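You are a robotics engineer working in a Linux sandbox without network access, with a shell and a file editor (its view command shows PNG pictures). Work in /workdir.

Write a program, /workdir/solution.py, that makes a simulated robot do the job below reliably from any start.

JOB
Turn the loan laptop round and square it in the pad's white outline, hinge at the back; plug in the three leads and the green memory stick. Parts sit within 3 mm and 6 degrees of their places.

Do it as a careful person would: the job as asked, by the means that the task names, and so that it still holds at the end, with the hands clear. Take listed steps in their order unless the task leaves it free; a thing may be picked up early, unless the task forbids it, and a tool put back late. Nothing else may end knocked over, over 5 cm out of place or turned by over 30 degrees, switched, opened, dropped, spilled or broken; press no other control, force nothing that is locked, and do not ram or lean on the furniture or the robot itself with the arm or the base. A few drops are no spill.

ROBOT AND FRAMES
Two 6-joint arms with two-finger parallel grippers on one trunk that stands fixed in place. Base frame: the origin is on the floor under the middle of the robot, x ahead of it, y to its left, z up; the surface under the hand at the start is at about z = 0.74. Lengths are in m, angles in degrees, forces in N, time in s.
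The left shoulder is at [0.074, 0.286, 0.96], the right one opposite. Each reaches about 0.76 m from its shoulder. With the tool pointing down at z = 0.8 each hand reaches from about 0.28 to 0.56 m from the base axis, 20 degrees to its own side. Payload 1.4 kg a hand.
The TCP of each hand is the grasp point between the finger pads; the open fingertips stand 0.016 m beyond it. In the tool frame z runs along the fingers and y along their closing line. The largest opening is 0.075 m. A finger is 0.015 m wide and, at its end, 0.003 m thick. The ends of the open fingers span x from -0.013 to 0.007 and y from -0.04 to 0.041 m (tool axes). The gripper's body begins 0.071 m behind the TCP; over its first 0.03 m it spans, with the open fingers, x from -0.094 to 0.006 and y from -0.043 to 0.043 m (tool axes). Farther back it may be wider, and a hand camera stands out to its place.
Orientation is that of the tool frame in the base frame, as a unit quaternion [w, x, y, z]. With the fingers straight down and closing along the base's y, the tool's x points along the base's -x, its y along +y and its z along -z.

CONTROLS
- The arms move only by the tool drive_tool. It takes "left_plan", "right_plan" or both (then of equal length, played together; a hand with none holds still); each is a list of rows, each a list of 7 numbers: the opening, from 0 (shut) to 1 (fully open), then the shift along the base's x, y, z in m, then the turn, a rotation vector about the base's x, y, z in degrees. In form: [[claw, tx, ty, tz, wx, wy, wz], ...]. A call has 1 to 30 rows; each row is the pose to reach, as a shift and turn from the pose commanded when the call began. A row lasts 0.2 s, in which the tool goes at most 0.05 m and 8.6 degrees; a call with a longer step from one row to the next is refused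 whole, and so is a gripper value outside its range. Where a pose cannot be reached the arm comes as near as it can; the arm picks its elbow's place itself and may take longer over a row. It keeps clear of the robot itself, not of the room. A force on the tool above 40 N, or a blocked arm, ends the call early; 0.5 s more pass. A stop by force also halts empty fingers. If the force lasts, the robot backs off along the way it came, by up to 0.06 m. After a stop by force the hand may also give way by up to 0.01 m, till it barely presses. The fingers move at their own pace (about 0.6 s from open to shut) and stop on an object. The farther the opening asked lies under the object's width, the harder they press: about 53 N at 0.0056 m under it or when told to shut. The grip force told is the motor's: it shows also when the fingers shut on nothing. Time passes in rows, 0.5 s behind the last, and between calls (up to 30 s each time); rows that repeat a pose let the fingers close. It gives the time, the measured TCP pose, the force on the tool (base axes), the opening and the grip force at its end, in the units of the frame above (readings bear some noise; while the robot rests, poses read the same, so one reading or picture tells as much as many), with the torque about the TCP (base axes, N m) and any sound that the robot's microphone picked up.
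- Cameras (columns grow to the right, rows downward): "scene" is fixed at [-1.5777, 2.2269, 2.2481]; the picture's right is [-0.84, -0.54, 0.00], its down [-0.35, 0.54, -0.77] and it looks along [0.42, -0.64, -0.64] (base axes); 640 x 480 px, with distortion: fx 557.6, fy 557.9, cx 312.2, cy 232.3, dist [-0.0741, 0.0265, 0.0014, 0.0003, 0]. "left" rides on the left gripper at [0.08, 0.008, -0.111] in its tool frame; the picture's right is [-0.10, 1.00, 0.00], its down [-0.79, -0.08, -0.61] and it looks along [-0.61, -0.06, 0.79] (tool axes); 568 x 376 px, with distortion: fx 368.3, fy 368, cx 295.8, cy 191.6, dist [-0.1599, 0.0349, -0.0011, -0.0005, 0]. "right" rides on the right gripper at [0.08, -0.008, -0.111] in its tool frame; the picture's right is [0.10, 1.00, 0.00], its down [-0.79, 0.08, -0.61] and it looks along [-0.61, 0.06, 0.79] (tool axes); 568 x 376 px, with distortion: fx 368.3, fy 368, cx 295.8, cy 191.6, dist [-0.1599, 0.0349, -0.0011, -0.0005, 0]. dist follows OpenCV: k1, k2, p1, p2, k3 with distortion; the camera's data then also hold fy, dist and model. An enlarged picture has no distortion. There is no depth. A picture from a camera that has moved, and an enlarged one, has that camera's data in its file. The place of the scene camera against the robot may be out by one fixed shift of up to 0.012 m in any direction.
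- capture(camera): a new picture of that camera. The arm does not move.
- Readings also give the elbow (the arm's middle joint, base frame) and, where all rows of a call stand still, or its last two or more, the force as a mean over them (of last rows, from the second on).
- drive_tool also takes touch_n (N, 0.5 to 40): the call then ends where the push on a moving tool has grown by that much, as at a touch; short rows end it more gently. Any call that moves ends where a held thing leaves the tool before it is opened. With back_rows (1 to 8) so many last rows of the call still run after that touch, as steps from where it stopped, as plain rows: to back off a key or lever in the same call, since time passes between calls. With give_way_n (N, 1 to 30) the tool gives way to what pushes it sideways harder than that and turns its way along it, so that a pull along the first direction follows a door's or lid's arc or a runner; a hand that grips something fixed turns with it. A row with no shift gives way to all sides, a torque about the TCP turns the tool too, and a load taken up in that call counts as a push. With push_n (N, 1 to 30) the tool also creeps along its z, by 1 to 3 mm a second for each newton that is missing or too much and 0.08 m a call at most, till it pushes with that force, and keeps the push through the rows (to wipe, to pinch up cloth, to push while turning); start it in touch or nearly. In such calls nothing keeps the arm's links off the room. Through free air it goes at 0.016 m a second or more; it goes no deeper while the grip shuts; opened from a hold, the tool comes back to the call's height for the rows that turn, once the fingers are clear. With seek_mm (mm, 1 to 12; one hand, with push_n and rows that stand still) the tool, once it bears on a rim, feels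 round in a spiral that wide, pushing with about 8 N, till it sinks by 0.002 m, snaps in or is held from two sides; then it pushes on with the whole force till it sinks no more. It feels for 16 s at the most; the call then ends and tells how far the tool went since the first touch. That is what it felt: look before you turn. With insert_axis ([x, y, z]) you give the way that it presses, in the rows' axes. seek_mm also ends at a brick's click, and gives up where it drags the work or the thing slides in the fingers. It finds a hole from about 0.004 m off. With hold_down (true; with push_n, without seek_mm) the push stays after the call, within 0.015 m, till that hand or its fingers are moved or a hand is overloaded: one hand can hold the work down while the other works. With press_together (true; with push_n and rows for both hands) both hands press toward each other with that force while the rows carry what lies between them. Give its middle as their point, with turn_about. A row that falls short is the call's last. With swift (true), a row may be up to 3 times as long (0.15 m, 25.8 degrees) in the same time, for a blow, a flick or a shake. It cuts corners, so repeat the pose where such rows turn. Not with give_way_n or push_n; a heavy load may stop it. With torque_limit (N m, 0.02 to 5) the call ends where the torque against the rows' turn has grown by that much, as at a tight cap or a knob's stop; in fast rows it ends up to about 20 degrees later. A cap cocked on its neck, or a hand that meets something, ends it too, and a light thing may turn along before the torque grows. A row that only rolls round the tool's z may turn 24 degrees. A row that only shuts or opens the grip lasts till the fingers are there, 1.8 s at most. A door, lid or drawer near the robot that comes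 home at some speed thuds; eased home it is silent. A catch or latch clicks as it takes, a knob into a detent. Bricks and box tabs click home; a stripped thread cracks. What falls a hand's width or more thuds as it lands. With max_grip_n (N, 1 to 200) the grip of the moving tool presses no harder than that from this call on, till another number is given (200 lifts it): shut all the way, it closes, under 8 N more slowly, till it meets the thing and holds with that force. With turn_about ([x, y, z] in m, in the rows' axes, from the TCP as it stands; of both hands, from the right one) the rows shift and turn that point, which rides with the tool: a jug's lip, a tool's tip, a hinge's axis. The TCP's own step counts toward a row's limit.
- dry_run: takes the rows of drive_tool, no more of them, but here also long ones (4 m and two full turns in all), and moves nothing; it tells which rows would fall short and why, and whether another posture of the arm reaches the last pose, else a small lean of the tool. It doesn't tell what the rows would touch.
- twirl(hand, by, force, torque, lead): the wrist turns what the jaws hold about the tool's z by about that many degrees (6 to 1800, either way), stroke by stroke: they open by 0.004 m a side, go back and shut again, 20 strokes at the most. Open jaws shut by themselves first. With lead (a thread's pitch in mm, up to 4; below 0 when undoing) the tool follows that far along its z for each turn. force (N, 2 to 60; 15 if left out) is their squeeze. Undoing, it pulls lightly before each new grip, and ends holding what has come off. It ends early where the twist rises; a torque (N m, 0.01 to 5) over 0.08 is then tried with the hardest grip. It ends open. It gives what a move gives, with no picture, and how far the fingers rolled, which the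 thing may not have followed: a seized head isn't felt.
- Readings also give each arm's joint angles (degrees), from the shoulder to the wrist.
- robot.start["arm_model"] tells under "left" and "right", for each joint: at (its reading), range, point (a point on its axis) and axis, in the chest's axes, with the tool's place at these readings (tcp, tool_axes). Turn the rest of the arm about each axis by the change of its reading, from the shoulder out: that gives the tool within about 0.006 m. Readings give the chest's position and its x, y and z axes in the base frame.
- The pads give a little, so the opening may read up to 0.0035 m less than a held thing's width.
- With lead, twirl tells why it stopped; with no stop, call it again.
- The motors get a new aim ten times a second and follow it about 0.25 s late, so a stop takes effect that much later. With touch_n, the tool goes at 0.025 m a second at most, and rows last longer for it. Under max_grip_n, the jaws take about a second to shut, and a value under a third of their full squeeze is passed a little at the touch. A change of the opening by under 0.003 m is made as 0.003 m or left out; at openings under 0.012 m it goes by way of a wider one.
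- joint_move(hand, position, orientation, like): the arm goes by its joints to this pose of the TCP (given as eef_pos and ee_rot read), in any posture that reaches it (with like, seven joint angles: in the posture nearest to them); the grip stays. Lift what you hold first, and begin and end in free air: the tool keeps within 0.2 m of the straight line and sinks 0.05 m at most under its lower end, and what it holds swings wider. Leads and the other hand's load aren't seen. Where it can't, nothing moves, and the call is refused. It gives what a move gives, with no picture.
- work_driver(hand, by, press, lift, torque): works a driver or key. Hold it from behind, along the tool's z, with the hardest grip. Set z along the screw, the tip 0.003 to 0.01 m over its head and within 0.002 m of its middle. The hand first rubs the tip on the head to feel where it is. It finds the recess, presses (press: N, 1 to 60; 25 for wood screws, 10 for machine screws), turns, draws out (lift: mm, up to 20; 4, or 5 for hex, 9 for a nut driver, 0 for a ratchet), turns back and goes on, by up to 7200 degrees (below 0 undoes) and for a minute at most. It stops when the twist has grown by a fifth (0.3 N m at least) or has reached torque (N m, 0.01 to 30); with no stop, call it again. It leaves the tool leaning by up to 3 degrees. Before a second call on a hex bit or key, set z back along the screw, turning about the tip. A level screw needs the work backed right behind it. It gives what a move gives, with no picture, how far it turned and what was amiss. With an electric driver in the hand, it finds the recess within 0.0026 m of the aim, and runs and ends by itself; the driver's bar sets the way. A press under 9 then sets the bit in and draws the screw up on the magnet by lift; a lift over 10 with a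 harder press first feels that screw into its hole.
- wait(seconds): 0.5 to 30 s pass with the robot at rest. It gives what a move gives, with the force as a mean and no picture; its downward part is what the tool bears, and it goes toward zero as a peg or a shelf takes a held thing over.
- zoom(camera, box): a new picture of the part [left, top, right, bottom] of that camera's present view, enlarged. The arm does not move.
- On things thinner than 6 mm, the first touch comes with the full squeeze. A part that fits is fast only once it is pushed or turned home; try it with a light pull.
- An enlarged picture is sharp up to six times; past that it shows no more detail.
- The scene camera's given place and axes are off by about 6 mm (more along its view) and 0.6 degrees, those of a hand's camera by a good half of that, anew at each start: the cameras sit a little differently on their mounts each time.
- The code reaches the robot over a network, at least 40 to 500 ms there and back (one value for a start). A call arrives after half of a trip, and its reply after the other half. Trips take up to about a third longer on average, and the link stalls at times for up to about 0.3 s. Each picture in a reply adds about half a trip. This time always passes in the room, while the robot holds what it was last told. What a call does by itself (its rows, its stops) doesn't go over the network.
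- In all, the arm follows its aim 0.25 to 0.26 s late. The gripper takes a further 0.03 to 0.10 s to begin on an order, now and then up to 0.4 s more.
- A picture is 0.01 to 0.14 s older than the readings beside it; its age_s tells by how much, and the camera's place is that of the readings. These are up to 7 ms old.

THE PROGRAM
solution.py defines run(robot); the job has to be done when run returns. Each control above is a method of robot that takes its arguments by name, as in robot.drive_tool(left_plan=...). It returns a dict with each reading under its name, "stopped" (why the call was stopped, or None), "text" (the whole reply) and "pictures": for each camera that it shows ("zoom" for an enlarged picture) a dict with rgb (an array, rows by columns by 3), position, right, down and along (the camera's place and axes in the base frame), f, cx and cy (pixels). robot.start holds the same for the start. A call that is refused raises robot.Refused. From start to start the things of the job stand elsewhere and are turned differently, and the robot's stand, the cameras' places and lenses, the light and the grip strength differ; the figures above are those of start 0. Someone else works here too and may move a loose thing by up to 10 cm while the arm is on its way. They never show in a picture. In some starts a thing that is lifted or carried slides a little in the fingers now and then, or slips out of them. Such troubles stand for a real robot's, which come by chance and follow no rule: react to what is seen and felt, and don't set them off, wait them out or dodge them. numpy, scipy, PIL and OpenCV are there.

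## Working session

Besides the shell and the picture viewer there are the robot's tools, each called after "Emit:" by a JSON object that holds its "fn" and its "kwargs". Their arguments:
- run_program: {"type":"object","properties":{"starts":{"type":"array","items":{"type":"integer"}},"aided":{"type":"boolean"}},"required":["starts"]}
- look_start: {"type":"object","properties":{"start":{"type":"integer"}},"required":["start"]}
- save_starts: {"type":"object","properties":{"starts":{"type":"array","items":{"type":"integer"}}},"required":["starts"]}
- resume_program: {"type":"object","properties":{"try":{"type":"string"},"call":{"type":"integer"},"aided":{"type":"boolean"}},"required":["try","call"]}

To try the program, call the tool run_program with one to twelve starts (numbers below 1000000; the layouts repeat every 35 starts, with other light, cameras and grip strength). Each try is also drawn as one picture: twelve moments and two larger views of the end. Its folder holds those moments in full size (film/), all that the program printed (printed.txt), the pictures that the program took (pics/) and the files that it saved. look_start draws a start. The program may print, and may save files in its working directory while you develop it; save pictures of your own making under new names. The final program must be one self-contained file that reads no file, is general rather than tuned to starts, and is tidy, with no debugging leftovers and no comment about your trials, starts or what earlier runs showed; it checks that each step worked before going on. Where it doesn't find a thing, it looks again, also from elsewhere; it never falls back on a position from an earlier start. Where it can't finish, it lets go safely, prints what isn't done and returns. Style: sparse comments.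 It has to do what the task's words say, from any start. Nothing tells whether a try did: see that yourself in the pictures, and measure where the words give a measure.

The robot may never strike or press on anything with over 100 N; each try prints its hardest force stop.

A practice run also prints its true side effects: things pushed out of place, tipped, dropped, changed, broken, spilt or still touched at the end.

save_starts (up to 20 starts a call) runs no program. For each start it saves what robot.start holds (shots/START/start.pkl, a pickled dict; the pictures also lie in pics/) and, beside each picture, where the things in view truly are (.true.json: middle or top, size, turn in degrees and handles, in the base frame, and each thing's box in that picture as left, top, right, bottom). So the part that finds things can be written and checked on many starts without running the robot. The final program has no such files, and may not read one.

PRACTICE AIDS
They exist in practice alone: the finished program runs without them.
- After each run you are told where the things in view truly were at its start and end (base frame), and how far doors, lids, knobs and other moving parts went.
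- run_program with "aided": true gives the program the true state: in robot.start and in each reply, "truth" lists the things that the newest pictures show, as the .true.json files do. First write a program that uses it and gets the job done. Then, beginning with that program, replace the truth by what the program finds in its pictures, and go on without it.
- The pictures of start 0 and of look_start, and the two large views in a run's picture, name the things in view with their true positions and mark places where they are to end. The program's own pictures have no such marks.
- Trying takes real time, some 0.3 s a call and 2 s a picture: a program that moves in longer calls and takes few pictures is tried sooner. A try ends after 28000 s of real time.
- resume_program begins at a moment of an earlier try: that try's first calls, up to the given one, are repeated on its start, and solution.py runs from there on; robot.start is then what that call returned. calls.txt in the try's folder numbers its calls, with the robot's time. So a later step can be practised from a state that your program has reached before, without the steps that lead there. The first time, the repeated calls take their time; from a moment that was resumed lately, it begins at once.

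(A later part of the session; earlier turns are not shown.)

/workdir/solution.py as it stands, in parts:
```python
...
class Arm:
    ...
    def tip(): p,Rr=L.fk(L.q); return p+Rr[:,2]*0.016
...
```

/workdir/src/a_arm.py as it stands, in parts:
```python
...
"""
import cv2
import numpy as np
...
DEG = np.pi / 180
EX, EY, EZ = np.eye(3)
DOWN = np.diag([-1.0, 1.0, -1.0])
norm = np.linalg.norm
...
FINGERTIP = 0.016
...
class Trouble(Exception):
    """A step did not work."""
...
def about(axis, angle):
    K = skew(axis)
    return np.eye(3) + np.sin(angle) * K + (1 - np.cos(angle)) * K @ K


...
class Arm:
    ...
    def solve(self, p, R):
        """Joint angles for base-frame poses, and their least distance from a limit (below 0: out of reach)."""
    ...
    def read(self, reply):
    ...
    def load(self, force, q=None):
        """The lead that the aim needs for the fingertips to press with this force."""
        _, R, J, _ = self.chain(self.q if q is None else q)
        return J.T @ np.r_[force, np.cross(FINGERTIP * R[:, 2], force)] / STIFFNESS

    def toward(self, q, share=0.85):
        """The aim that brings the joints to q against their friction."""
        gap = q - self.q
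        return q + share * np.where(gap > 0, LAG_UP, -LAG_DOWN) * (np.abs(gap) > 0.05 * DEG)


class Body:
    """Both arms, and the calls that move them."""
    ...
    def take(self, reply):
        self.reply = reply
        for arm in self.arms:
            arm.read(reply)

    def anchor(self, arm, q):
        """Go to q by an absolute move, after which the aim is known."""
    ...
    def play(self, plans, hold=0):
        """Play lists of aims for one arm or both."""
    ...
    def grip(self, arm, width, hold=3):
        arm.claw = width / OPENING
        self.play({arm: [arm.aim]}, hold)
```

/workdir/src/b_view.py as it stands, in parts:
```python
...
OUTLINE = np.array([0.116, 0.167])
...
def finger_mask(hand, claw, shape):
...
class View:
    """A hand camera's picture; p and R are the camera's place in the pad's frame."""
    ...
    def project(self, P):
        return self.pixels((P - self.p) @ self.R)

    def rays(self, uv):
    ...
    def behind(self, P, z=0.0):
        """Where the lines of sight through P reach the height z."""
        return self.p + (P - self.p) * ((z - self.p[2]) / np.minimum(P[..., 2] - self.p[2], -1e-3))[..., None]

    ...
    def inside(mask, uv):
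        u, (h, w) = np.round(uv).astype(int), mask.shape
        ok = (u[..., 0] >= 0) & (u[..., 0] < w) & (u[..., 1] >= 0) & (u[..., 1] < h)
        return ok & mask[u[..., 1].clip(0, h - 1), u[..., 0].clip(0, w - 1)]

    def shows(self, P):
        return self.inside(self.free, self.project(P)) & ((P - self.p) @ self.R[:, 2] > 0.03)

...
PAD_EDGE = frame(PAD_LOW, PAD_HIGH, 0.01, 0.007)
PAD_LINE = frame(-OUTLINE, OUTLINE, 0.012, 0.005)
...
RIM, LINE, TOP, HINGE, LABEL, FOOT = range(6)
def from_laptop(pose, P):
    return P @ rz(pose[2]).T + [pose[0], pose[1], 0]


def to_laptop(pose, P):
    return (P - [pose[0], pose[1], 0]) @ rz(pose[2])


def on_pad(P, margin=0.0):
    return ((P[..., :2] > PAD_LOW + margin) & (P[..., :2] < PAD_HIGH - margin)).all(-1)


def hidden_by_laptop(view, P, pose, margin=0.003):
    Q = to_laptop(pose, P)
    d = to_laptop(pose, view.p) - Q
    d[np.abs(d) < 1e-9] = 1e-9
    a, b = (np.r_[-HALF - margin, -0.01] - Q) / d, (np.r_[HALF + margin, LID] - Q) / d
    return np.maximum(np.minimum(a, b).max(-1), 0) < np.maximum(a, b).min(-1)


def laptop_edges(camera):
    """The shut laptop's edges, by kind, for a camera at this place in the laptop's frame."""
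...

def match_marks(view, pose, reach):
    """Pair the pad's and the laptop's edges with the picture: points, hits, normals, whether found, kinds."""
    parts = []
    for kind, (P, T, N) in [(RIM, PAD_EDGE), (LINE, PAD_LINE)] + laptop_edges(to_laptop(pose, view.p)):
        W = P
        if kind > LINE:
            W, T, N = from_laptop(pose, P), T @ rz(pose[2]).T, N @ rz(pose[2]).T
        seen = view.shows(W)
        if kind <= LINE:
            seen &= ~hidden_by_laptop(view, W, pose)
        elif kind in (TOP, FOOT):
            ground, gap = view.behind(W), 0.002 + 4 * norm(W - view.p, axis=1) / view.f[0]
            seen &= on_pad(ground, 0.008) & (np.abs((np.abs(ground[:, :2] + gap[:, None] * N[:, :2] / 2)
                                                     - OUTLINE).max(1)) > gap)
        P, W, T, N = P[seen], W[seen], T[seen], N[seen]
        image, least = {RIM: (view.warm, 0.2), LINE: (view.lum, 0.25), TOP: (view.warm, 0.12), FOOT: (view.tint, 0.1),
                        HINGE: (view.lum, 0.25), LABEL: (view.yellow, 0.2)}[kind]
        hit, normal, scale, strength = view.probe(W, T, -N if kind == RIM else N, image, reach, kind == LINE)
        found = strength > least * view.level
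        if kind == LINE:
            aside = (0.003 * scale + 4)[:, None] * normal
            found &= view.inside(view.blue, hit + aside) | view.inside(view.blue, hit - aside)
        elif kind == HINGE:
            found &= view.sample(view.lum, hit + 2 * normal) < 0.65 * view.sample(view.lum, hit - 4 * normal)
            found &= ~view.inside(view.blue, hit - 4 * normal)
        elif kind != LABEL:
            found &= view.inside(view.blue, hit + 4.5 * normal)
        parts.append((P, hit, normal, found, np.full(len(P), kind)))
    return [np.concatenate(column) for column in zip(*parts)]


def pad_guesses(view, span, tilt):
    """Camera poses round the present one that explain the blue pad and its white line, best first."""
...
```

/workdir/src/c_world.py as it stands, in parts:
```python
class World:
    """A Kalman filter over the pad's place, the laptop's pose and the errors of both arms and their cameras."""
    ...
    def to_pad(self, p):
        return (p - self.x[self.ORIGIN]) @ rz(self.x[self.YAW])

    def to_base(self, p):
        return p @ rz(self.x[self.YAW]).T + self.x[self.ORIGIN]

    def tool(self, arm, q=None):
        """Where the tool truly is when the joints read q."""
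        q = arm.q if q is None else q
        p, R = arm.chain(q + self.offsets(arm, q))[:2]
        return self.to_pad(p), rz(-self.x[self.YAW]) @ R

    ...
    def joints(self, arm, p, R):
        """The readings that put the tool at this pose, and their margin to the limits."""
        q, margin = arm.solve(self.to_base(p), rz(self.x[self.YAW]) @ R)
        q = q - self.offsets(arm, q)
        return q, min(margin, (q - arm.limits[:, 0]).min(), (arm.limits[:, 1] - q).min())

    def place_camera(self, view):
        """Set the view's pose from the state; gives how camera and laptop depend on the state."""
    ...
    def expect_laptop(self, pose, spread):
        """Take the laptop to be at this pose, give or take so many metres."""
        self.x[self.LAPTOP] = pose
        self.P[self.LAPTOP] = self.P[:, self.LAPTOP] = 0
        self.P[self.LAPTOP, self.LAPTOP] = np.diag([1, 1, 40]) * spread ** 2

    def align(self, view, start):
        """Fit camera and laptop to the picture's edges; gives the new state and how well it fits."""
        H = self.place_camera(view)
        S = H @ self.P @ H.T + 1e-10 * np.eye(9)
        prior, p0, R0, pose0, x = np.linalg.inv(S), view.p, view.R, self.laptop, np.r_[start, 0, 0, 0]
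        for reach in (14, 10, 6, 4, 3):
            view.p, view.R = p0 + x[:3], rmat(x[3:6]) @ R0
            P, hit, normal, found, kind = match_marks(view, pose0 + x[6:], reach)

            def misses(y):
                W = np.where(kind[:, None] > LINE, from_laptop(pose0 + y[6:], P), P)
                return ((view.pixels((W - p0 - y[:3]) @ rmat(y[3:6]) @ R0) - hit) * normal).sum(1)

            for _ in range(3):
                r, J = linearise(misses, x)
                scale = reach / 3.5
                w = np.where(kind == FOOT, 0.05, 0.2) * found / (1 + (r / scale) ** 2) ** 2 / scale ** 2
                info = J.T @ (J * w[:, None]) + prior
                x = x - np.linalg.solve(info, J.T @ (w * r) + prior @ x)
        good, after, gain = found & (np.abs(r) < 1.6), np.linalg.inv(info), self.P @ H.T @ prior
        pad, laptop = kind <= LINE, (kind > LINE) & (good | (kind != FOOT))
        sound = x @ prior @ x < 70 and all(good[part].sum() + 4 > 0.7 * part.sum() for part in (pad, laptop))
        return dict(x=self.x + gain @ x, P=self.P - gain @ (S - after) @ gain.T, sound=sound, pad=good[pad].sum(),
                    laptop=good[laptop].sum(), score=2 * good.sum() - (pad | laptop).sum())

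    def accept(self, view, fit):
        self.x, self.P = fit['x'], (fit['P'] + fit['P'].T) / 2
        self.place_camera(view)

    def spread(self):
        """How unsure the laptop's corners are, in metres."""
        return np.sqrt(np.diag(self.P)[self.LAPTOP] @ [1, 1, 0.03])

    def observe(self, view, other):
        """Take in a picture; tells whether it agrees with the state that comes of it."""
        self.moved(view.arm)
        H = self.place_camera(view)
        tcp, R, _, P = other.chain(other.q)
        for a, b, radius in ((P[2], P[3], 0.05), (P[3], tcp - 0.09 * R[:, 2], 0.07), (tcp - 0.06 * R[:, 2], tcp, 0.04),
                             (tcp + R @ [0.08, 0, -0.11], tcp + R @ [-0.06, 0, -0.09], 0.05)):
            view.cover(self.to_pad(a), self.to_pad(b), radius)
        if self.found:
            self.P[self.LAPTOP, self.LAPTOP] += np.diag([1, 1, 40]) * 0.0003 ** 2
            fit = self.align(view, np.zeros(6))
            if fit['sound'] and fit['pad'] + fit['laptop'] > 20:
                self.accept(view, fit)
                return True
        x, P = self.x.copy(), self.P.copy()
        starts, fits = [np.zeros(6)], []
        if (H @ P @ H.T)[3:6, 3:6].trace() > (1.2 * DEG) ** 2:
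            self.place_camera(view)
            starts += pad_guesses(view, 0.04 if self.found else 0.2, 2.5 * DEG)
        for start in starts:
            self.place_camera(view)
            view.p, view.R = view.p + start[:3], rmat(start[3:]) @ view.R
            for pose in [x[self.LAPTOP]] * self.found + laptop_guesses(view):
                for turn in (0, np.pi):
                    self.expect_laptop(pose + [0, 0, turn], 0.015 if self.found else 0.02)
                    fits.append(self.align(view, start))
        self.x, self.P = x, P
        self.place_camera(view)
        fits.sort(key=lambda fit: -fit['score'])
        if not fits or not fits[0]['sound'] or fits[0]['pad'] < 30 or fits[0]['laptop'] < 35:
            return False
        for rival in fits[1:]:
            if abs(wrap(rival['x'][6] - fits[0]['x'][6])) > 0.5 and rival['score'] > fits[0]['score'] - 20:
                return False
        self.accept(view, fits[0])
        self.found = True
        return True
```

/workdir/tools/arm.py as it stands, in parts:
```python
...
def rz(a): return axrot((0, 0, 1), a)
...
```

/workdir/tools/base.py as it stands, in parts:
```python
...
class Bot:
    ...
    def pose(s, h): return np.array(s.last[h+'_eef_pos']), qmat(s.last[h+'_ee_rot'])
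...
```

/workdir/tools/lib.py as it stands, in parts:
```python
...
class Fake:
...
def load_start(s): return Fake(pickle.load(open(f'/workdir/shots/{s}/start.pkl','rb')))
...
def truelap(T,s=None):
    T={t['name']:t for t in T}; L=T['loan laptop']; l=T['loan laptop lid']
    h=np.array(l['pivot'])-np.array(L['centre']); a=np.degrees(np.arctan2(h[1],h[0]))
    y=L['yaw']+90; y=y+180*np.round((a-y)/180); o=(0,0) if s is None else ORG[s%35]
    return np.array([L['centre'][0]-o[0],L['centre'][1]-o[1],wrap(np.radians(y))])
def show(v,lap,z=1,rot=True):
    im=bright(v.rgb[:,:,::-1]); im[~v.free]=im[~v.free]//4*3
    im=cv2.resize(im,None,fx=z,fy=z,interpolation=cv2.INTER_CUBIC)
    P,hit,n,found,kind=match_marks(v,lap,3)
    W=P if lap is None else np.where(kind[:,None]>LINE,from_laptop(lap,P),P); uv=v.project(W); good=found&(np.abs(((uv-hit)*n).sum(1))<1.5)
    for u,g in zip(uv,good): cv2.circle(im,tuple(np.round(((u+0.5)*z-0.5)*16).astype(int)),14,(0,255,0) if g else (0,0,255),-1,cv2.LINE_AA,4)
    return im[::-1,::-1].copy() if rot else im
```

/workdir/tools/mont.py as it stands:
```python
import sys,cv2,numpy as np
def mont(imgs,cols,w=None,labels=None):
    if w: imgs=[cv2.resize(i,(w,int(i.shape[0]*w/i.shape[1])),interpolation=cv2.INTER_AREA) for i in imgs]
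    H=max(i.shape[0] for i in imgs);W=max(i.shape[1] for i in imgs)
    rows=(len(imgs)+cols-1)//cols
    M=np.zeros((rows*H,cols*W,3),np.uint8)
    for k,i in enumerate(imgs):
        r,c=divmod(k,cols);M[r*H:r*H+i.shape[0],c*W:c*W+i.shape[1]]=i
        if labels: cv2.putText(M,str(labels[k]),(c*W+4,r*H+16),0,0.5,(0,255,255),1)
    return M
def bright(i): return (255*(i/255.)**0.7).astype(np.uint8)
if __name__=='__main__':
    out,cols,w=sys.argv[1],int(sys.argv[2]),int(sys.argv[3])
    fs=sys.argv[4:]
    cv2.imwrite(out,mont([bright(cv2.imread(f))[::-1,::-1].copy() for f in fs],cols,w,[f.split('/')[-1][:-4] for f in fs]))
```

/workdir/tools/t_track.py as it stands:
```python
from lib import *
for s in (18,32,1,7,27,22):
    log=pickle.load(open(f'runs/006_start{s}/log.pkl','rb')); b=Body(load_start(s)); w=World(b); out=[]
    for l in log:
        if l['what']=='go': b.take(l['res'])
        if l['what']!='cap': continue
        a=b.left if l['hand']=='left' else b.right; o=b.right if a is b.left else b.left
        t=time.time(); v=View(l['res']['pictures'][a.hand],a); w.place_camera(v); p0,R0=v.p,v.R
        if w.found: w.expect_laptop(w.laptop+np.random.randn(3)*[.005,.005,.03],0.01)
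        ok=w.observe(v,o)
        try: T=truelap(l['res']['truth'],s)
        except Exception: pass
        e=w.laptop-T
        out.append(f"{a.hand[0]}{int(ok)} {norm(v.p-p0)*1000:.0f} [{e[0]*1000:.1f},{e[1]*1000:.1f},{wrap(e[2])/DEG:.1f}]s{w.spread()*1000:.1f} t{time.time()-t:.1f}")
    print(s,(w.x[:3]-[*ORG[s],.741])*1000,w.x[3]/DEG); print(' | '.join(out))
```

```bash
cd /workdir; python3 - <<'E'
s=open('src/b_view.py').read()
a=s.index("def match_marks("); b=s.index("        image, least = {RIM")
s=s[:a]+'''def marks_in_view(view, pose):
    """The edges that this view should show: kind, points in their own frame, and in the pad's with their directions."""
    for kind, (P, T, N) in [(RIM, PAD_EDGE), (LINE, PAD_LINE)] + laptop_edges(to_laptop(pose, view.p)):
        W, group = P, (np.abs(N[:, 1]) > 0.5) + 2 * (kind > LINE)
        if kind > LINE:
            W, T, N = from_laptop(pose, P), T @ rz(pose[2]).T, N @ rz(pose[2]).T
        seen = view.shows(W)
        if kind <= LINE:
            seen &= ~hidden_by_laptop(view, W, pose)
        elif kind in (TOP, FOOT):
            ground, gap = view.behind(W), 0.002 + 4 * norm(W - view.p, axis=1) / view.f[0]
            from_line = (np.abs(ground[:, :2] + gap[:, None] * N[:, :2] / 2) - OUTLINE).max(1)
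            seen &= on_pad(ground, 0.008) & (np.abs(from_line) > gap)
        yield kind, group[seen], P[seen], W[seen], T[seen], N[seen]


def match_marks(view, pose, reach):
    """Pair the edges with the picture. Groups: the pad's edges across x and y, then the laptop's."""
    parts = []
    for kind, group, P, W, T, N in marks_in_view(view, pose):
'''+s[b:]
s=s.replace("parts.append((P, hit, normal, found, np.full(len(P), kind)))","parts.append((P, hit, normal, found, np.full(len(P), kind), group))")
open('src/b_view.py','w').write(s)
s=open('src/c_world.py').read()
s=s.replace('''            P, hit, normal, found, kind = match_marks(view, pose0 + x[6:], reach)
''','''            P, hit, normal, found, kind, group = match_marks(view, pose0 + x[6:], reach)
            found &= (np.bincount(group[found], minlength=4) >= 5)[group]
''')
a=s.index("        pad, laptop = kind <= LINE"); b=s.index("    def accept")
s=s[:a]+'''        hits, due = (np.bincount(group[part], minlength=4) for part in (good, good | (kind != FOOT)))
        sound = x @ prior @ x < 70 and (hits + 4 > 0.6 * due).all() and hits.sum() > 0.7 * due.sum()
        return dict(x=self.x + gain @ x, P=self.P - gain @ (S - after) @ gain.T, sound=sound, pad=hits[:2].sum(),
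                    laptop=hits[2:].sum(), score=2 * hits.sum() - due.sum(), both=hits[2:].min() >= 6)

'''+s[b:]
s=s.replace("if not fits or not fits[0]['sound'] or fits[0]['pad'] < 30 or fits[0]['laptop'] < 35:","if not (fits and fits[0]['sound'] and fits[0]['both'] and fits[0]['pad'] > 30 and fits[0]['laptop'] > 35):")
open('src/c_world.py','w').write(s)
s=open('tools/lib.py').read()
s=s.replace("P,hit,n,found,kind=match","P,hit,n,found,kind,group=match")
open('tools/lib.py','w').write(s)
E
./py tools/t_track.py | sed 's/ t[0-9.]*//g'
```

```text
18 [ 4.7 -2.7  2.3] -0.1900168708527735
l1 45 [-0.3,0.6,-0.0]s1.1 | l1 2 [-0.2,0.8,-0.0]s1.0 | l1 1 [-0.2,0.9,-0.0]s1.3 | l1 0 [-0.1,1.3,0.0]s1.6 | l1 1 [-0.3,0.8,-0.1]s1.0 | l1 4 [0.7,0.2,0.1]s1.5 | l1 2 [0.4,-5.9,0.1]s10.0 | l1 2 [-0.4,0.7,-0.4]s1.1 | l1 1 [0.1,0.5,0.0]s1.2 | l1 2 [0.7,1.3,-0.1]s1.8 | l1 1 [0.6,0.6,0.1]s2.0 | r1 2 [0.1,0.6,0.0]s1.7 | r1 1 [0.6,0.4,-0.1]s2.8 | r1 1 [0.6,0.4,-0.1]s1.6 | r1 2 [0.5,-0.0,-0.1]s2.1 | r1 1 [1.1,0.5,-0.5]s3.4 | r1 1 [0.0,-0.4,-0.2]s2.8 | r1 3 [0.5,-0.4,-0.1]s2.4 | r1 1 [-2.8,0.0,1.3]s17.9 | r1 2 [0.2,0.4,-0.1]s2.4
32 [-2.5 -1.3  0.4] 0.003580080112288698
l1 72 [0.1,0.2,-0.2]s1.3 | l1 1 [0.3,0.1,-0.3]s1.1 | l1 1 [0.0,0.4,-0.1]s1.7 | l1 1 [0.5,0.7,-0.4]s1.8 | l1 1 [0.3,-0.1,-0.4]s1.2 | l1 5 [0.7,0.2,-0.2]s1.4 | l1 0 [0.6,-0.0,-0.4]s0.8 | l1 1 [0.8,-0.7,-0.3]s1.3 | l1 0 [0.5,-0.5,-0.2]s1.3 | l1 1 [0.8,-0.4,-0.2]s1.5 | r0 0 [-1.9,3.2,-0.0]s17.9 | r1 16 [-11.8,1.6,1.5]s14.6 | r1 3 [0.3,-1.0,-0.3]s4.8 | r1 3 [-1.6,-4.5,0.8]s17.9 | r1 1 [0.5,-0.3,-0.5]s4.3
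1 [0.7 0.8 2.3] 0.2943439549717749
l1 68 [1.2,0.1,0.3]s1.5 | l1 1 [0.5,0.8,0.3]s1.3 | l1 1 [5.8,0.7,0.4]s10.0 | l1 0 [4.2,0.6,0.5]s1.0 | l1 1 [1.7,1.1,0.4]s1.7 | l1 7 [10.5,0.3,1.2]s17.9 | l1 2 [1.2,0.7,0.5]s1.4 | l1 2 [8.1,-2.0,-1.3]s14.6 | l1 0 [0.7,0.3,0.3]s1.4 | l1 1 [0.8,0.2,0.4]s1.6 | l1 1 [0.6,-0.5,0.3]s1.8 | r1 5 [1.5,0.4,0.3]s1.2 | r1 3 [1.0,0.1,0.4]s1.2 | r1 2 [0.8,1.6,0.1]s1.5 | r1 1 [0.6,1.7,0.3]s1.8 | r1 1 [0.4,0.4,0.3]s0.9 | r1 2 [0.9,-1.0,-0.3]s2.7 | r1 3 [0.5,-0.3,0.3]s1.7 | r1 2 [1.2,0.3,0.3]s1.3 | r1 3 [6.0,0.7,0.1]s2.6
7 [-4.3 -2.3  1.1] -0.06952022585206537
l1 111 [-0.0,0.9,0.2]s1.6 | l1 2 [-0.2,0.4,0.2]s1.0 | l1 2 [0.3,-1.2,0.4]s2.0 | l1 1 [0.3,0.1,0.4]s2.0 | l1 1 [0.1,0.1,0.1]s0.8 | l1 4 [1.3,0.2,0.3]s1.0 | l1 1 [0.6,-2.4,0.4]s1.7 | l1 2 [0.8,0.0,0.1]s1.0 | l1 1 [0.8,0.1,0.1]s1.3 | l0 0 [3.4,-0.2,-2.4]s17.9 | l1 2 [2.8,0.2,-1.1]s11.6 | r0 0 [-3.5,1.9,-1.3]s17.9 | r0 0 [-9.5,3.5,-0.0]s17.9 | r0 0 [-16.2,4.6,-0.3]s17.9 | r0 0 [-14.3,-4.2,-0.3]s17.9
27 [-2.3 -2.4  0.3] -0.15335819735529985
l1 50 [-0.8,-0.4,0.3]s1.5 | l1 2 [-0.8,-1.2,0.2]s1.2 | l1 2 [-0.5,0.6,0.3]s1.5 | l0 0 [-1.2,4.0,1.5]s17.9 | l1 1 [-0.8,-0.9,0.2]s1.5 | l1 2 [0.8,-0.2,0.3]s4.8 | l1 1 [-0.4,-0.2,0.2]s10.2 | l1 1 [-0.1,-0.7,0.4]s1.3 | l1 2 [0.3,-4.1,0.1]s1.3 | l1 2 [0.2,-5.0,0.2]s10.1 | r1 6 [-0.8,-6.3,0.5]s10.2 | r1 5 [0.4,-0.9,0.2]s1.6 | r1 2 [0.1,-0.8,0.3]s1.0 | r1 2 [0.0,-1.1,0.2]s1.2 | r1 1 [-0.1,-0.9,0.2]s1.6 | r1 1 [-1.4,-5.5,-0.0]s4.3 | r1 3 [0.0,-0.8,0.3]s1.4 | r1 2 [-1.3,-2.0,1.5]s14.6 | r1 2 [-0.6,-1.3,0.4]s1.8
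22 [-5.4 -3.3  2.8] -0.7741338901046166
l1 46 [-0.4,0.4,0.4]s1.3 | l1 1 [-0.4,0.2,0.2]s1.2 | l1 2 [-0.4,-0.2,0.3]s1.2 | l1 1 [-0.7,0.2,0.5]s1.3 | l1 1 [0.7,0.7,0.4]s1.3 | l1 3 [-0.0,0.6,0.4]s1.7 | l1 2 [0.3,0.1,0.4]s0.9 | l1 2 [0.1,0.6,0.3]s1.2 | l1 0 [-0.3,-0.3,0.5]s1.3 | l1 0 [0.1,0.3,0.5]s0.9 | l1 1 [-0.3,-0.1,0.4]s1.3 | r1 6 [-0.6,-0.2,0.4]s2.8 | r1 1 [0.3,-0.9,0.8]s4.1 | r1 2 [0.5,-0.5,0.3]s1.9 | r1 2 [1.1,-0.1,0.6]s4.5 | r1 2 [3.9,3.9,-1.2]s13.6 | r1 2 [7.7,0.6,0.1]s10.5 | r1 3 [0.2,-0.7,0.8]s2.1 | r1 1 [-7.1,5.7,1.6]s17.9 | r1 1 [-10.6,-3.1,0.2]s10.1
```

```bash
cd /workdir; python3 - <<'E'
s=open('src/b_view.py').read()
s=s.replace('''            ground, gap = view.behind(W), 0.002 + 4 * norm(W - view.p, axis=1) / view.f[0]
            from_line = (np.abs(ground[:, :2] + gap[:, None] * N[:, :2] / 2) - OUTLINE).max(1)
            seen &= on_pad(ground, 0.008) & (np.abs(from_line) > gap)
''','''            ground = view.behind(W)
            seen &= on_pad(ground, 0.008) & ~near_line(view, ground + 0.002 * N, 4)
''')
s=s.replace('''            found &= view.inside(view.blue, hit + 4.5 * normal)
''','''            found &= view.inside(view.blue, hit + 4.5 * normal)
        if kind in (TOP, FOOT):
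            found &= ~near_line(view, view.behind(view.p + view.rays(hit) @ view.R.T), 2)
''')
s=s.replace('''def hidden_by_laptop(''','''def near_line(view, P, pixels):
    return np.abs((np.abs(P[:, :2]) - OUTLINE).max(1)) < 0.0025 + pixels * norm(P - view.p, axis=1) / view.f[0]


def hidden_by_laptop(''')
open('src/b_view.py','w').write(s)
E
cat > /tmp/a.py <<'E'
from lib import *
B=pickle.load(open('view/ba.pkl','rb')); ims=[];lab=[]
xs=np.arange(-0.115,0.115,0.00015); z=np.arange(0.03,-0.003,-0.00015)
def rect(v,lap):
    P=from_laptop(lap,np.stack(np.broadcast_arrays(xs[None],-0.161,z[:,None]),-1)); uv=v.project(P).astype(np.float32)
    return cv2.remap(v.rgb,uv[...,0],uv[...,1],cv2.INTER_CUBIC),v.shows(P)
for s in B:
    log=pickle.load(open(f'runs/006_start{s}/log.pkl','rb')); b=Body(load_start(s)); k=0; lap=B[s]['lap']
    for l in log:
        if l['what']=='go': b.take(l['res'])
        if l['what']!='cap': continue
        a=b.left if l['hand']=='left' else b.right
        v=View(l['res']['pictures'][a.hand],a); v.p,v.R=B[s]['views'][k]['p'],B[s]['views'][k]['R']; k+=1
        c=to_laptop(lap,v.p); d=-c[1]-0.161
        if d<0.1 or c[2]/d>1.3: continue
        im,ok=rect(v,lap); o=[]
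        for x0 in (-0.075,-0.021,0.031,0.083):
            m=np.abs(xs-x0)<0.014; n=(z>0.004)&(z<0.016)
            if not ok[n][:,m].all(): o.append('-'); continue
            g=im[n][:,m].mean(2); wgt=np.clip(np.median(g)*0.75-g,0,None); o.append(f'{(wgt.sum(0)@xs[m])/wgt.sum()*1000:.1f},{(wgt.sum(1)@z[n])/wgt.sum()*1000:.1f}')
        print(s,k,f'{d:.2f}',o)
        if d<0.3: ims.append(bright(np.clip(im,0,255)[:,:,::-1]))
cv2.imwrite('view/m.png',mont(ims[:5],1))
E
./py /tmp/a.py
```

```text
18 12 0.24 ['-73.7,8.8', '-', '-', '-']
18 13 0.30 ['-', '-', '30.4,9.2', '82.1,9.2']
18 15 0.28 ['-74.4,9.5', '-', '-', '81.6,9.2']
18 16 0.28 ['-', '-', '-', '82.0,9.6']
18 17 0.27 ['-', '-21.8,10.0', '30.4,10.0', '82.6,9.9']
18 18 0.26 ['-74.8,9.9', '-22.6,9.9', '-', '-']
18 19 0.30 ['-', '-', '-', '-']
18 20 0.24 ['-73.7,9.4', '-21.4,9.4', '30.9,9.3', '83.3,9.2']
32 12 0.31 ['-', '-', '-', '-']
32 13 0.30 ['-', '-', '31.2,10.1', '83.5,10.3']
32 14 0.32 ['-', '-', '-', '-']
```

```bash
cd /workdir; cat > src/d_look.py <<'E'


def facing(heading, tilt=0.0, roll=0.0):
    """Tool axes: the camera looks toward heading, the fingers lean that way by tilt and to its left by roll."""
    return rz(heading) @ about(EX, roll) @ about(EY, -tilt) @ DOWN


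class Eyes:
    """Takes pictures and keeps the world up to date with them."""

    REST = np.array([0.24, 0.44, 0.93])
    FIRST_LOOKS = ((0.27, 0.2, 1.0), (0.27, 0.08, 0.97), (0.27, 0.33, 0.98), (0.33, 0.2, 0.97), (0.24, 0.14, 0.93))

    def __init__(self, body, world):
        self.body, self.world = body, world
        self.last = {arm: View(body.robot.start['pictures'][arm.hand], arm) for arm in body.arms}

    def other(self, arm):
        return self.body.right if arm is self.body.left else self.body.left

    def resting(self, arm):
        return arm.solve(self.REST * [1, arm.side, 1], DOWN)[0]

    def look(self, arm):
        """A picture from where the hand is; its 'sound' tells whether it could be made sense of."""
        view = self.last[arm] = View(self.body.robot.capture(camera=arm.hand)['pictures'][arm.hand], arm)
        view.sound = self.world.observe(view, self.other(arm))
        return view

    def close_up(self, view, P, half_width):
        """An enlarged picture round the point P."""
        (h, w), uv = view.lum.shape, view.project(P)
        half = np.clip(half_width * view.f[0] / ((P - view.p) @ view.R[:, 2]), w / 12, w / 4) * np.array([1, h / w])
        middle = np.clip(uv, half, [w, h] - half)
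        box = [int(round(u)) for u in np.r_[middle - half, middle + half]]
        zoom = View(self.body.robot.zoom(camera=view.arm.hand, box=box)['pictures']['zoom'], view.arm, view)
        self.world.place_camera(zoom)
        return zoom

    def viewpoints(self, arm):
        """Joint angles from which this hand would see the laptop, best first."""
        world, pose, found = self.world, self.world.laptop, []
        view = copy.copy(self.last[arm])
        view.free = ~finger_mask(arm.hand, arm.claw, view.free.shape)
        away = world.tool(self.other(arm))[0]
        for dx, dy, z, turn, tilt in itertools.product((-0.2, -0.13, -0.06), np.arange(-0.3, 0.31, 0.1),
                                                       (0.16, 0.22), (-0.3, 0.3), (0, -0.35)):
            p = np.array([pose[0] + dx, pose[1] + dy, z])
            R = facing(np.arctan2(-dy, 0.04 - dx) + turn, tilt)
            q, margin = world.joints(arm, p, R)
            base = world.to_base(p)
            if margin < 5 * DEG or base[0] < 0.22 or arm.side * base[1] < -0.12 or norm((p - away)[:2]) < 0.3:
                continue
            view.p, view.R = p + R @ view.mount, R @ view.mount_axes
            worth = np.ones(4)
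            for kind, group, _, W, _, _ in marks_in_view(view, pose):
                weight = (0.2 if kind == FOOT else 1) * (0.35 / norm(W - view.p, axis=1)) ** 2
                worth += np.bincount(group, np.minimum(weight, 1.5), 4)
            found.append((np.array([0.7, 0.7, 1, 1]) @ (1 / worth) + 0.01 * norm(q - arm.q), q))
        return [q for _, q in sorted(found, key=lambda item: item[0])]

    def travel(self, arm, q, floor=0.07):
        """Go to q, keeping the fingertips above floor on the way."""
        world, path = self.world, []
        for end in (arm.q, q):
            p, R = world.tool(arm, end)
            rise = floor - p[2] - FINGERTIP * R[2, 2]
            path += [world.joints(arm, p + rise * EZ, R)[0]] if rise > 0.005 else [] if end is arm.q else [None]
        self.body.go(arm, *[step for step in path if step is not None], q)

    def rest(self, arm):
        if norm(arm.q - self.resting(arm)) > 10 * DEG:
            self.travel(arm, self.resting(arm))

    def begin(self):
        """Bring both hands to known places and find the pad and the laptop."""
        body = self.body
        for arm in (body.right, body.left):
            body.anchor(arm, self.resting(arm))
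            arm.claw = 0.0
        body.play({arm: [arm.aim] for arm in body.arms}, hold=3)
        for p in self.FIRST_LOOKS:
            body.go(body.left, body.left.solve(np.array(p), DOWN)[0])
            if self.look(body.left).sound:
                return
        raise Trouble('the pad and the laptop were not found')

    def survey(self, arm, spread=0.002):
        """Look from as many places as it takes to be this sure of the laptop."""
        tried = []
        for _ in range(6):
            fresh = [q for q in self.viewpoints(arm) if all(norm(q - old) > 30 * DEG for old in tried)]
            if not fresh:
                break
            tried.append(fresh[0])
            self.travel(arm, fresh[0])
            sound = self.look(arm).sound
            if sound and self.world.spread() < spread:
                return
            if not sound and len(tried) > 1:
                self.world.expect_laptop(self.world.laptop, 0.015)
        raise Trouble('the laptop could not be seen well enough')
E
sed -i 's/^import cv2$/import copy\nimport itertools\n\nimport cv2/' src/a_arm.py
cat > tools/dbg.py <<'E'


import pickle, time
np.set_printoptions(precision=1, suppress=True, linewidth=200)
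LOG = []
class Spy:
    def __init__(s, robot): s._r = robot; s.start = robot.start; s.Refused = robot.Refused; s.n = 0; s.truth = {}; LOG.append(('start', None, robot.start))
    def __getattr__(s, name):
        def call(**kw):
            r = getattr(s._r, name)(**kw); s.n += 1
            for t in r.get('truth') or []: s.truth[t['name']] = t
            LOG.append((name, kw, r)); return r
        return call
def dump(): pickle.dump(LOG, open('log.pkl', 'wb'))
def mm(v): return np.round(np.asarray(v)*1000, 1)
E
cat > tools/e8.py <<'E'
PORT = {'black power plug': (0.082, 0.0065), 'yellow network plug': (0.030, 0.006), 'white screen plug': (-0.022, 0.005), 'green memory stick': (-0.074, 0.005)}
def settle(b, w, a, p, R, n=3):
    q = w.joints(a, p, R)[0]
    for k in range(n):
        print('   e', (q-a.q)/DEG*10, mm(w.tool(a)[0]-p))
        b.play({a: [a.toward(q)]}, 2)
    print('   e', (q-a.q)/DEG*10, mm(w.tool(a)[0]-p))
def run(robot):
    robot = Spy(robot)
    try: go(robot)
    finally: dump()
def go(robot):
    b = Body(robot); w = World(b); e = Eyes(b, w); A = b.right
    e.begin(); print(mm(w.laptop), mm(w.x[:3]))
    e.survey(b.left); print(mm(w.laptop), w.spread()); e.rest(b.left)
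    e.survey(A); print(mm(w.laptop), w.spread())
    q = w.joints(A, np.array([-0.1, -0.33, 0.15]), DOWN)[0]; e.travel(A, q); print(e.look(A).sound)
    for name, tilt in (('yellow network plug', 32), ('white screen plug', 25), ('green memory stick', 20), ('black power plug', 38)):
        px, hh = PORT[name]; t = robot.truth[name]; print(name, robot.n, t['centre'], t['yaw'])
        c = w.to_pad(np.array(t['centre'])); yaw = t['yaw']*DEG+np.pi/2; c[2] = TABLE
        roll = 0
        while w.joints(A, c+0.03*EZ, facing(yaw, tilt*DEG, -roll*DEG))[1] < 3*DEG and roll < 50: roll += 2
        R = facing(yaw, tilt*DEG, -roll*DEG); print('roll', roll)
        at = lambda tip, R: tip-FINGERTIP*R[:, 2]
        A.claw = 0.5
        e.travel(A, w.joints(A, at(c+[0, -0.02, 0.05], R), R)[0]); v = e.look(A); e.close_up(v, c, 0.04); print(v.sound)
        t = robot.truth[name]; c = w.to_pad(np.array(t['centre'])); yaw = t['yaw']*DEG+np.pi/2; c[2] = TABLE; R = facing(yaw, tilt*DEG, -roll*DEG)
        if name[0] == 'g': c -= 0.008*rz(yaw)@EX
        b.go(A, w.joints(A, at(c+0.025*EZ, R), R)[0], w.joints(A, at(c+0.012*EZ, R), R)[0]); settle(b, w, A, at(c+0.012*EZ, R), R)
        for z in (0.004, 0.0, -0.004): b.go(A, w.joints(A, at(c+z*EZ, R), R)[0]); print(' z', z, mm(w.tip(A)-c), A.force)
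        b.go(A, w.joints(A, at(w.tip(A)+0.001*EZ, R), R)[0]); print(mm(w.tip(A)-c))
        v = e.look(A); b.grip(A, 0); print('gap', A.gap, mm(w.tip(A)-c), b.reply['right_gripper_force']); v = e.look(A); e.close_up(v, c, 0.03)
        R2 = facing(np.pi/2+w.laptop[2], tilt*DEG, 0); goal = from_laptop(w.laptop, np.array([px, -0.161-0.036, 0.0095-hh+0.001]))
        if w.joints(A, at(goal, R2), R2)[1] < 0:
            goal = np.array([0.06, -0.15, 0.006])
        b.go(A, w.joints(A, at(c+0.02*EZ, R), R)[0], w.joints(A, at(goal+[0, -0.01, 0.015], R2), R2)[0], w.joints(A, at(goal, R2), R2)[0]); settle(b, w, A, at(goal, R2), R2)
        v = e.look(A); e.close_up(v, goal+[0, 0.015, 0.005], 0.03); print(v.sound, mm(w.laptop), robot.truth[name]['centre'], robot.truth[name]['yaw'], robot.truth[name]['tilt'], 'call', robot.n)
        if name[0] != 'b':
            d = rz(w.laptop[2])@EY
            for k in range(1, 6):
                b.go(A, w.joints(A, at(goal+0.005*k*d, R2), R2)[0]); print('  in', k*5, mm(w.tip(A)-goal), A.force, [x for x in b.reply if 'sound' in x])
            v = e.look(A); e.close_up(v, goal+[0, 0.03, 0.005], 0.03); print(robot.truth[name]['centre'], robot.truth['loan laptop']['centre'])
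            b.go(A, w.joints(A, at(goal-0.02*d, R2), R2)[0])
        b.grip(A, 0.035); b.go(A, w.joints(A, at(w.tip(A)+0.05*EZ, R2), R2)[0]); v = e.look(A)
    e.rest(A)
E
cat > build <<'E'
#!/bin/bash
cd /workdir; cat src/[a-x]_*.py "$@" > solution.py; python3 -m py_compile solution.py
E
chmod +x build; ./build tools/dbg.py tools/e8.py; ./py -c "
import pickle; L=pickle.load(open('view/lay.pkl','rb'));print(type(L)); 
from lib import *
print(truelap(json.load(open('shots/32/pics/000_left.true.json'))['things'],32)*1000)"
```

```text
<class 'dict'>
[ 20.  142.   17.5]
```

Emit:
{"fn": "run_program", "kwargs": {"starts": [32], "aided": true}}

```text
start 32: the program crashed; ended at 22 s after 12 calls; force stops 0; side effects: none; picture: runs/012_start32/film.png
truly, at the start (base frame, m): loan laptop middle [0.49, 0.337, 0.751], turned -89.0 degrees; black power plug middle [0.605, -0.101, 0.746], turned 3.0 degrees; yellow network plug middle [0.536, -0.095, 0.746], turned 8.0 degrees; white screen plug middle [0.449, -0.125, 0.745], turned 7.0 degrees; green memory stick middle [0.361, -0.129, 0.745], turned -33.0 degrees; loan laptop lid middle [0.489, 0.337, 0.764], turned to -0.0 degrees (shut 0.0, open 110.0); white screen lead middle [0.596, -0.269, 0.743]; yellow network lead middle [0.647, -0.213, 0.743]
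truly, at the end (base frame, m): loan laptop middle [0.49, 0.337, 0.751], turned -89.0 degrees; black power plug middle [0.605, -0.101, 0.746], turned 3.0 degrees; yellow network plug middle [0.536, -0.095, 0.746], turned 8.0 degrees; white screen plug middle [0.449, -0.125, 0.745], turned 7.0 degrees; green memory stick middle [0.361, -0.129, 0.745], turned -33.0 degrees; loan laptop lid middle [0.489, 0.337, 0.764], turned to -0.0 degrees (shut 0.0, open 110.0)
truly, parts that move: loan laptop lid turns from 0 (shut) to 110 (open) degrees: -0 at the start, -0 to -0 on the way, -0 at the end
[ 20.2 142.3  12.9] [470.9 191.3 740.7]
[ 20.  141.8  11. ] 0.0008303879160481211
Traceback (most recent call last):
  File "solution.py", line 835, in run
    try: go(robot)
         ~~^^^^^^^
  File "solution.py", line 841, in go
    e.survey(A); print(mm(w.laptop), w.spread())
    ~~~~~~~~^^^
  File "solution.py", line 810, in survey
    raise Trouble('the laptop could not be seen well enough')
<run_path>.Trouble: the laptop could not be seen well enough
```

```bash
cd /workdir; cat >> tools/lib.py <<'E'
def replay(run,observe=True):
    log=pickle.load(open(glob.glob(f'/workdir/runs/{run}*')[0]+'/log.pkl','rb')); b=Body(Fake(log[0][2])); w=World(b); whole={}
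    for i,(name,kw,r) in enumerate(log[1:],1):
        if 'left_joint angles' in r: b.take(r)
        v=None
        if name in('capture','zoom'):
            a=b.left if kw['camera']=='left' else b.right; o=b.right if a is b.left else b.left
            if name=='capture':
                v=whole[a]=View(r['pictures'][a.hand],a); v.sound=w.observe(v,o) if observe else None
            else: v=View(r['pictures']['zoom'],a,whole[a]); w.place_camera(v)
        yield i,name,kw,r,v,b,w
E
cat > /tmp/a.py <<'E'
from lib import *
ims=[];lab=[]
for i,name,kw,r,v,b,w in replay('012'):
    if v: print(i,name,v.sound,r.keys() if i<6 else ''); ims.append(show(v,w.laptop)); lab.append(f'{i} {v.sound}')
cv2.imwrite('view/m.png',mont(ims,3,None,lab))
e=Eyes(b,w); print(len(e.viewpoints(b.right)))
E
./py /tmp/a.py
```

```text
5 capture True dict_keys(['stopped', 'text', 'taken', 'truth', 'pictures'])
7 capture True 
10 capture False 
12 capture True 
2
```

View /workdir/view/m.png

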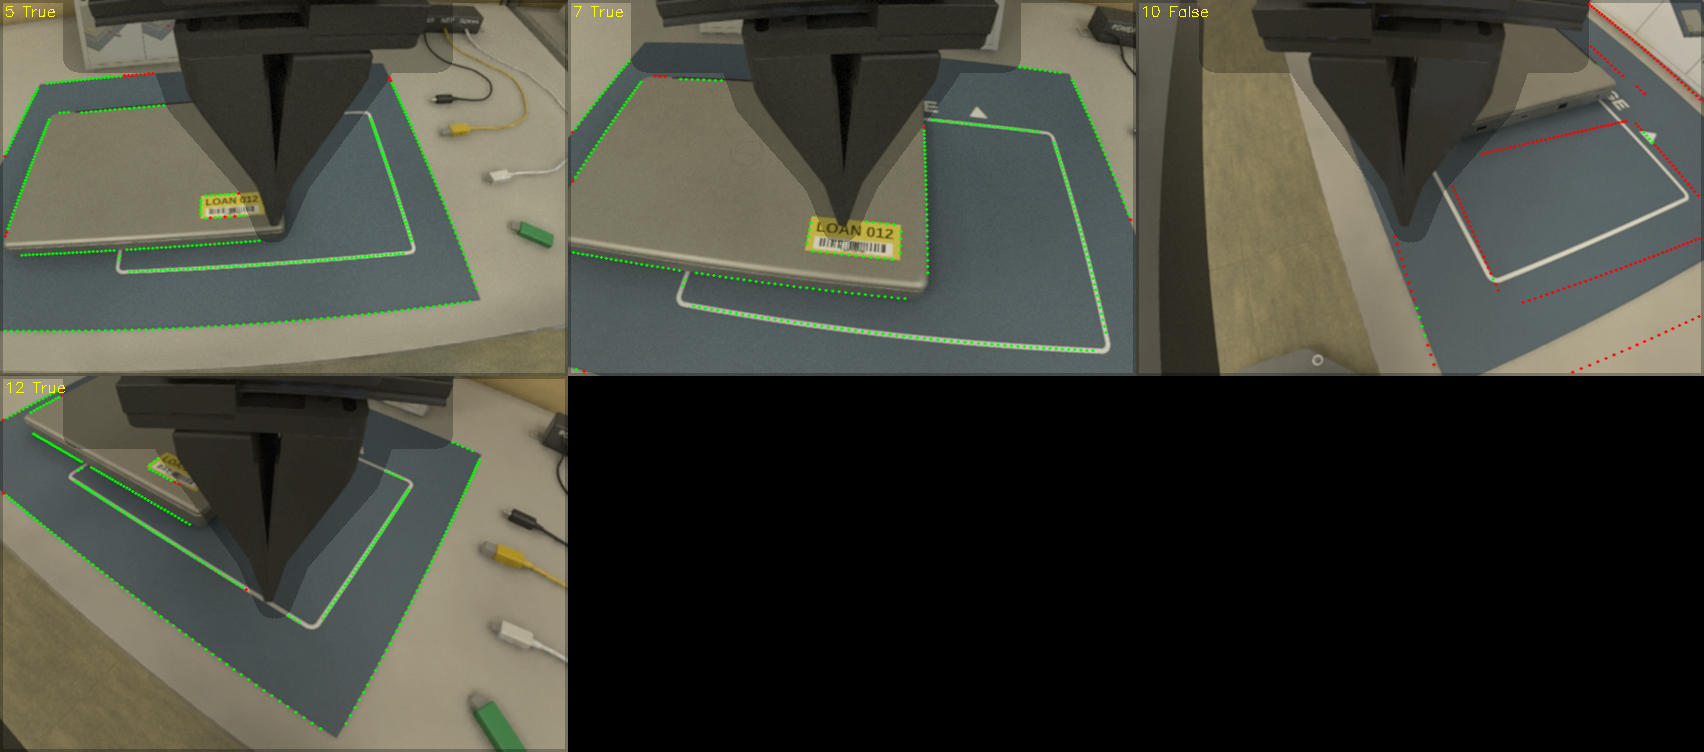

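```bash
cd /workdir; python3 - <<'E'
s=open('src/c_world.py').read()
a=s.index("        if self.found:\n            self.P[self.LAPTOP")
s=s[:a]+'''        starts = [np.zeros(6)]
        if (H @ self.P @ H.T)[3:6, 3:6].trace() > (1.2 * DEG) ** 2:
            starts += pad_guesses(view, 0.03 if self.found else 0.2, 2.5 * DEG)
        if self.found:
            self.P[self.LAPTOP, self.LAPTOP] += np.diag([1, 1, 40]) * 0.0003 ** 2
            fit = max((self.align(view, start) for start in starts), key=lambda fit: fit['score'])
            if fit['sound'] and fit['pad'] + fit['laptop'] > (20 if len(starts) == 1 else 70):
                self.accept(view, fit)
                return True
        x, P, fits = self.x.copy(), self.P.copy(), []
'''+s[s.index("        for start in starts:\n            self.place_camera(view)"):]
open('src/c_world.py','w').write(s)
s=open('src/d_look.py').read()
s=s.replace("np.arange(-0.3, 0.31, 0.1)","np.arange(-0.4, 0.41, 0.1)")
s=s.replace('''            if self.look(body.left).sound:
                return
        raise Trouble('the pad and the laptop were not found')
''','''            if self.look(body.left).sound:
                break
        else:
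            raise Trouble('the pad and the laptop were not found')
        self.rest(body.left)
        for x, y, z, heading in self.RIGHT_LOOKS:
            p = np.array([max(x, 0.24 - world.x[0]), min(y, 0.08 - world.x[1]), z])
            q, margin = world.joints(body.right, p, facing(heading * DEG))
            if margin > 2 * DEG:
                body.go(body.right, q)
                if self.look(body.right).sound:
                    return
        raise Trouble('the right hand could not find the pad')
''').replace("        body = self.body\n        for arm in (body.right","        body, world = self.body, self.world\n        for arm in (body.right")
s=s.replace('''0.14, 0.93))
''','''0.14, 0.93))
    RIGHT_LOOKS = ((-0.14, -0.17, 0.21, 35), (-0.1, -0.22, 0.2, 60), (-0.17, -0.1, 0.18, 15), (-0.2, -0.2, 0.16, 35))
''')
open('src/d_look.py','w').write(s)
s=open('tools/e8.py').read()
s=s.replace("    e.survey(b.left); print(mm(w.laptop), w.spread()); e.rest(b.left)\n    e.survey(A); print(mm(w.laptop), w.spread())\n","")
open('tools/e8.py','w').write(s)
E
./py /tmp/a.py; ./py tools/t_track.py | sed 's/ t[0-9.]*//g' | grep -o ' r[01] [0-9]* ' | tr -d '\n';  ./build tools/dbg.py tools/e8.py
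```

```text
5 capture True dict_keys(['stopped', 'text', 'taken', 'truth', 'pictures'])
7 capture True 
10 capture True 
12 capture True 
12
 r1 2  r1 1  r1 1  r1 2  r1 1  r1 1  r1 3  r1 1  r0 1  r1 13  r1 3  r1 2  r1 2  r1 0  r1 5  r1 3  r1 2  r1 1  r1 1  r1 1  r1 3  r1 2  r1 2  r0 0  r0 0  r0 0  r1 9  r1 6  r1 5  r1 2  r1 2  r1 1  r1 1  r1 3  r1 2  r1 2  r1 6  r1 1  r1 2  r1 2  r1 2  r1 2  r1 3  r1 1  r1 1 
```

Emit:
{"fn": "run_program", "kwargs": {"starts": [32], "aided": true}}

```text
start 32: the program ran to its end; ended at 148 s after 131 calls; force stops 0; side effects: none; picture: runs/013_start32/film.png
truly, at the start (base frame, m): loan laptop middle [0.49, 0.337, 0.751], turned -89.0 degrees; black power plug middle [0.605, -0.101, 0.746], turned 3.0 degrees; yellow network plug middle [0.536, -0.095, 0.746], turned 8.0 degrees; white screen plug middle [0.449, -0.125, 0.745], turned 7.0 degrees; green memory stick middle [0.361, -0.129, 0.745], turned -33.0 degrees; loan laptop lid middle [0.489, 0.337, 0.764], turned to -0.0 degrees (shut 0.0, open 110.0); white screen lead middle [0.596, -0.269, 0.743]; yellow network lead middle [0.647, -0.213, 0.743]
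truly, at the end (base frame, m): loan laptop middle [0.49, 0.337, 0.751], turned -89.0 degrees; black power plug middle [0.577, -0.047, 0.746], turned 13.0 degrees; yellow network plug middle [0.507, 0.017, 0.748], turned 21.0 degrees; white screen plug middle [0.438, 0.029, 0.746], turned 22.0 degrees; green memory stick middle [0.449, 0.048, 0.75], turned -31.0 degrees; loan laptop lid middle [0.489, 0.337, 0.764], turned to -0.0 degrees (shut 0.0, open 110.0)
truly, parts that move: loan laptop lid turns from 0 (shut) to 110 (open) degrees: -0 at the start, -0 to -0 on the way, -0 at the end
0.9  4.5]
 z -0.004 [2.7 0.8 3.6] [-1.3 -1.1  4.7]
[1.5 0.1 5.2]
gap 0.013 [ 2.8 -1.7  5.2] 50.8
   e [-1.   7.9  6.8  2.4  0.8 -1.4] [-1.9  0.4 10.6]
   e [  2.1  32.4 -38.8  27.7   1.4  -0.4] [ 0.9 -1.3 12.9]
   e [ -1.1  34.2 -41.1  28.4   0.3  -1.3] [-0.9  1.  13.4]
   e [  2.1  33.2 -40.   28.5   1.5  -0.3] [ 1.  -1.3 13.1]
True [ 20.6 142.1  15. ] [0.529, 0.044, 0.759] 1.0 91 call 63
  in 5 [-2.   0.3 12.4] [ 0.1 -1.1  3.9] []
  in 10 [-2.6  0.8 11.9] [ 1.3 -1.7  7.6] []
  in 15 [-2.6  1.5 12.2] [-0.1 -2.5  6.7] []
  in 20 [-4.9 10.2 12.5] [-0.2 -1.6  5. ] []
  in 25 [-5.2 10.9 12.3] [ 0.4 -2.1  5.6] []
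[0.527, 0.054, 0.759] [0.49, 0.337, 0.751]
green memory stick 74 [0.361, -0.129, 0.745] -33.0
roll 0
True
   e [ 2.4 -2.6 -3.   0.1  4.   4.7] [-2.4 -1.8 -2.4]
   e [ 1.3 -0.2 -1.8 -0.8  0.   0.8] [-1.3 -1.5 -0.8]
   e [-3.9 -0.9 -1.7  1.3  0.1 -2.3] [-2.3  1.6 -1. ]
   e [-0.4 -0.  -0.9 -0.   0.8 -1.1] [-1.1  0.1 -0.4]
 z 0.004 [-1.8  0.1  3.1] [-0.7  0.   1.4]
 z 0.0 [-0.6  0.8  2.9] [-2.4 -1.   4.2]
 z -0.004 [-0.7  1.   2.6] [-1.2 -0.1  6.7]
[-0.3  1.3  3.6]
gap 0.017 [-0.4  1.2  3.5] 50.6
   e [  4.9  67.1 -91.2  51.2  -9.   -7.4] [ -7.2 -13.6  19.3]
   e [  0.9  52.6 -82.2  38.4   1.   -0.3] [-15.9 -11.5   9.6]
   e [  0.7  32.3 -40.5  16.3   0.    0.5] [-15.1 -11.3   9.7]
   e [  0.9  30.3 -36.5  14.3   0.7   0.3] [-15.1 -11.2   9.7]
False [ 20.6 142.   14.9] [0.517, 0.038, 0.759] 1.0 90 call 95
  in 5 [-14.7 -10.6  10.7] [ 0.6 -0.9  3.6] []
  in 10 [-16.1  -8.6  10.5] [-0.8 -1.5  2.5] []
  in 15 [-18.3  -5.1  10.4] [ 0.  -1.6  3.3] []
  in 20 [-21.2  -0.3  10.5] [-0.1 -0.6  3.5] []
  in 25 [-21.5   5.5  10.8] [-0.2 -0.8  4.2] []
[0.51, 0.054, 0.759] [0.49, 0.337, 0.751]
black power plug 106 [0.605, -0.084, 0.746] 0.0
roll 6
True
   e [ 0.7  5.  -8.   5.  -2.8  4.3] [ 0.6 -1.4  0.7]
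   e [-0.4  3.   3.6 -3.5 -2.7  0.4] [ 1.1 -0.   4.1]
   e [ 0.5  2.   0.1  0.2 -2.7  0.4] [ 1.  -1.   1.7]
   e [ 0.5  2.5 -1.4  0.9 -2.7  0.4] [ 0.8 -1.   1.4]
 z 0.004 [ 2.1 -0.8  9.3] [0.6 0.4 1.9]
 z 0.0 [ 2.8 -0.4  6.8] [-6.  -1.5  1.3]
 z -0.004 [3.  0.  6.5] [ 4.  -1.   6.6]
[ 2.3 -1.5  7. ]
gap 0.0124 [ 1.2 -1.1  6.7] 51.2
   e [  53.5   17.3   -1.8  -39.6 -113.4    6.7] [ 35.5 -78.    3.8]
   e [  53.4   14.6    4.1  -44.2 -113.5    5.7] [ 35.6 -77.8   3.9]
   e [  53.2   14.     5.   -44.6 -113.3    5.7] [ 35.6 -77.6   3.7]
   e [  53.2   13.9    5.   -44.6 -113.3    5.8] [ 35.5 -77.6   3.7]
False [ 21.  141.8  14.2] [0.57, -0.044, 0.75] -7.0 79 call 127
```

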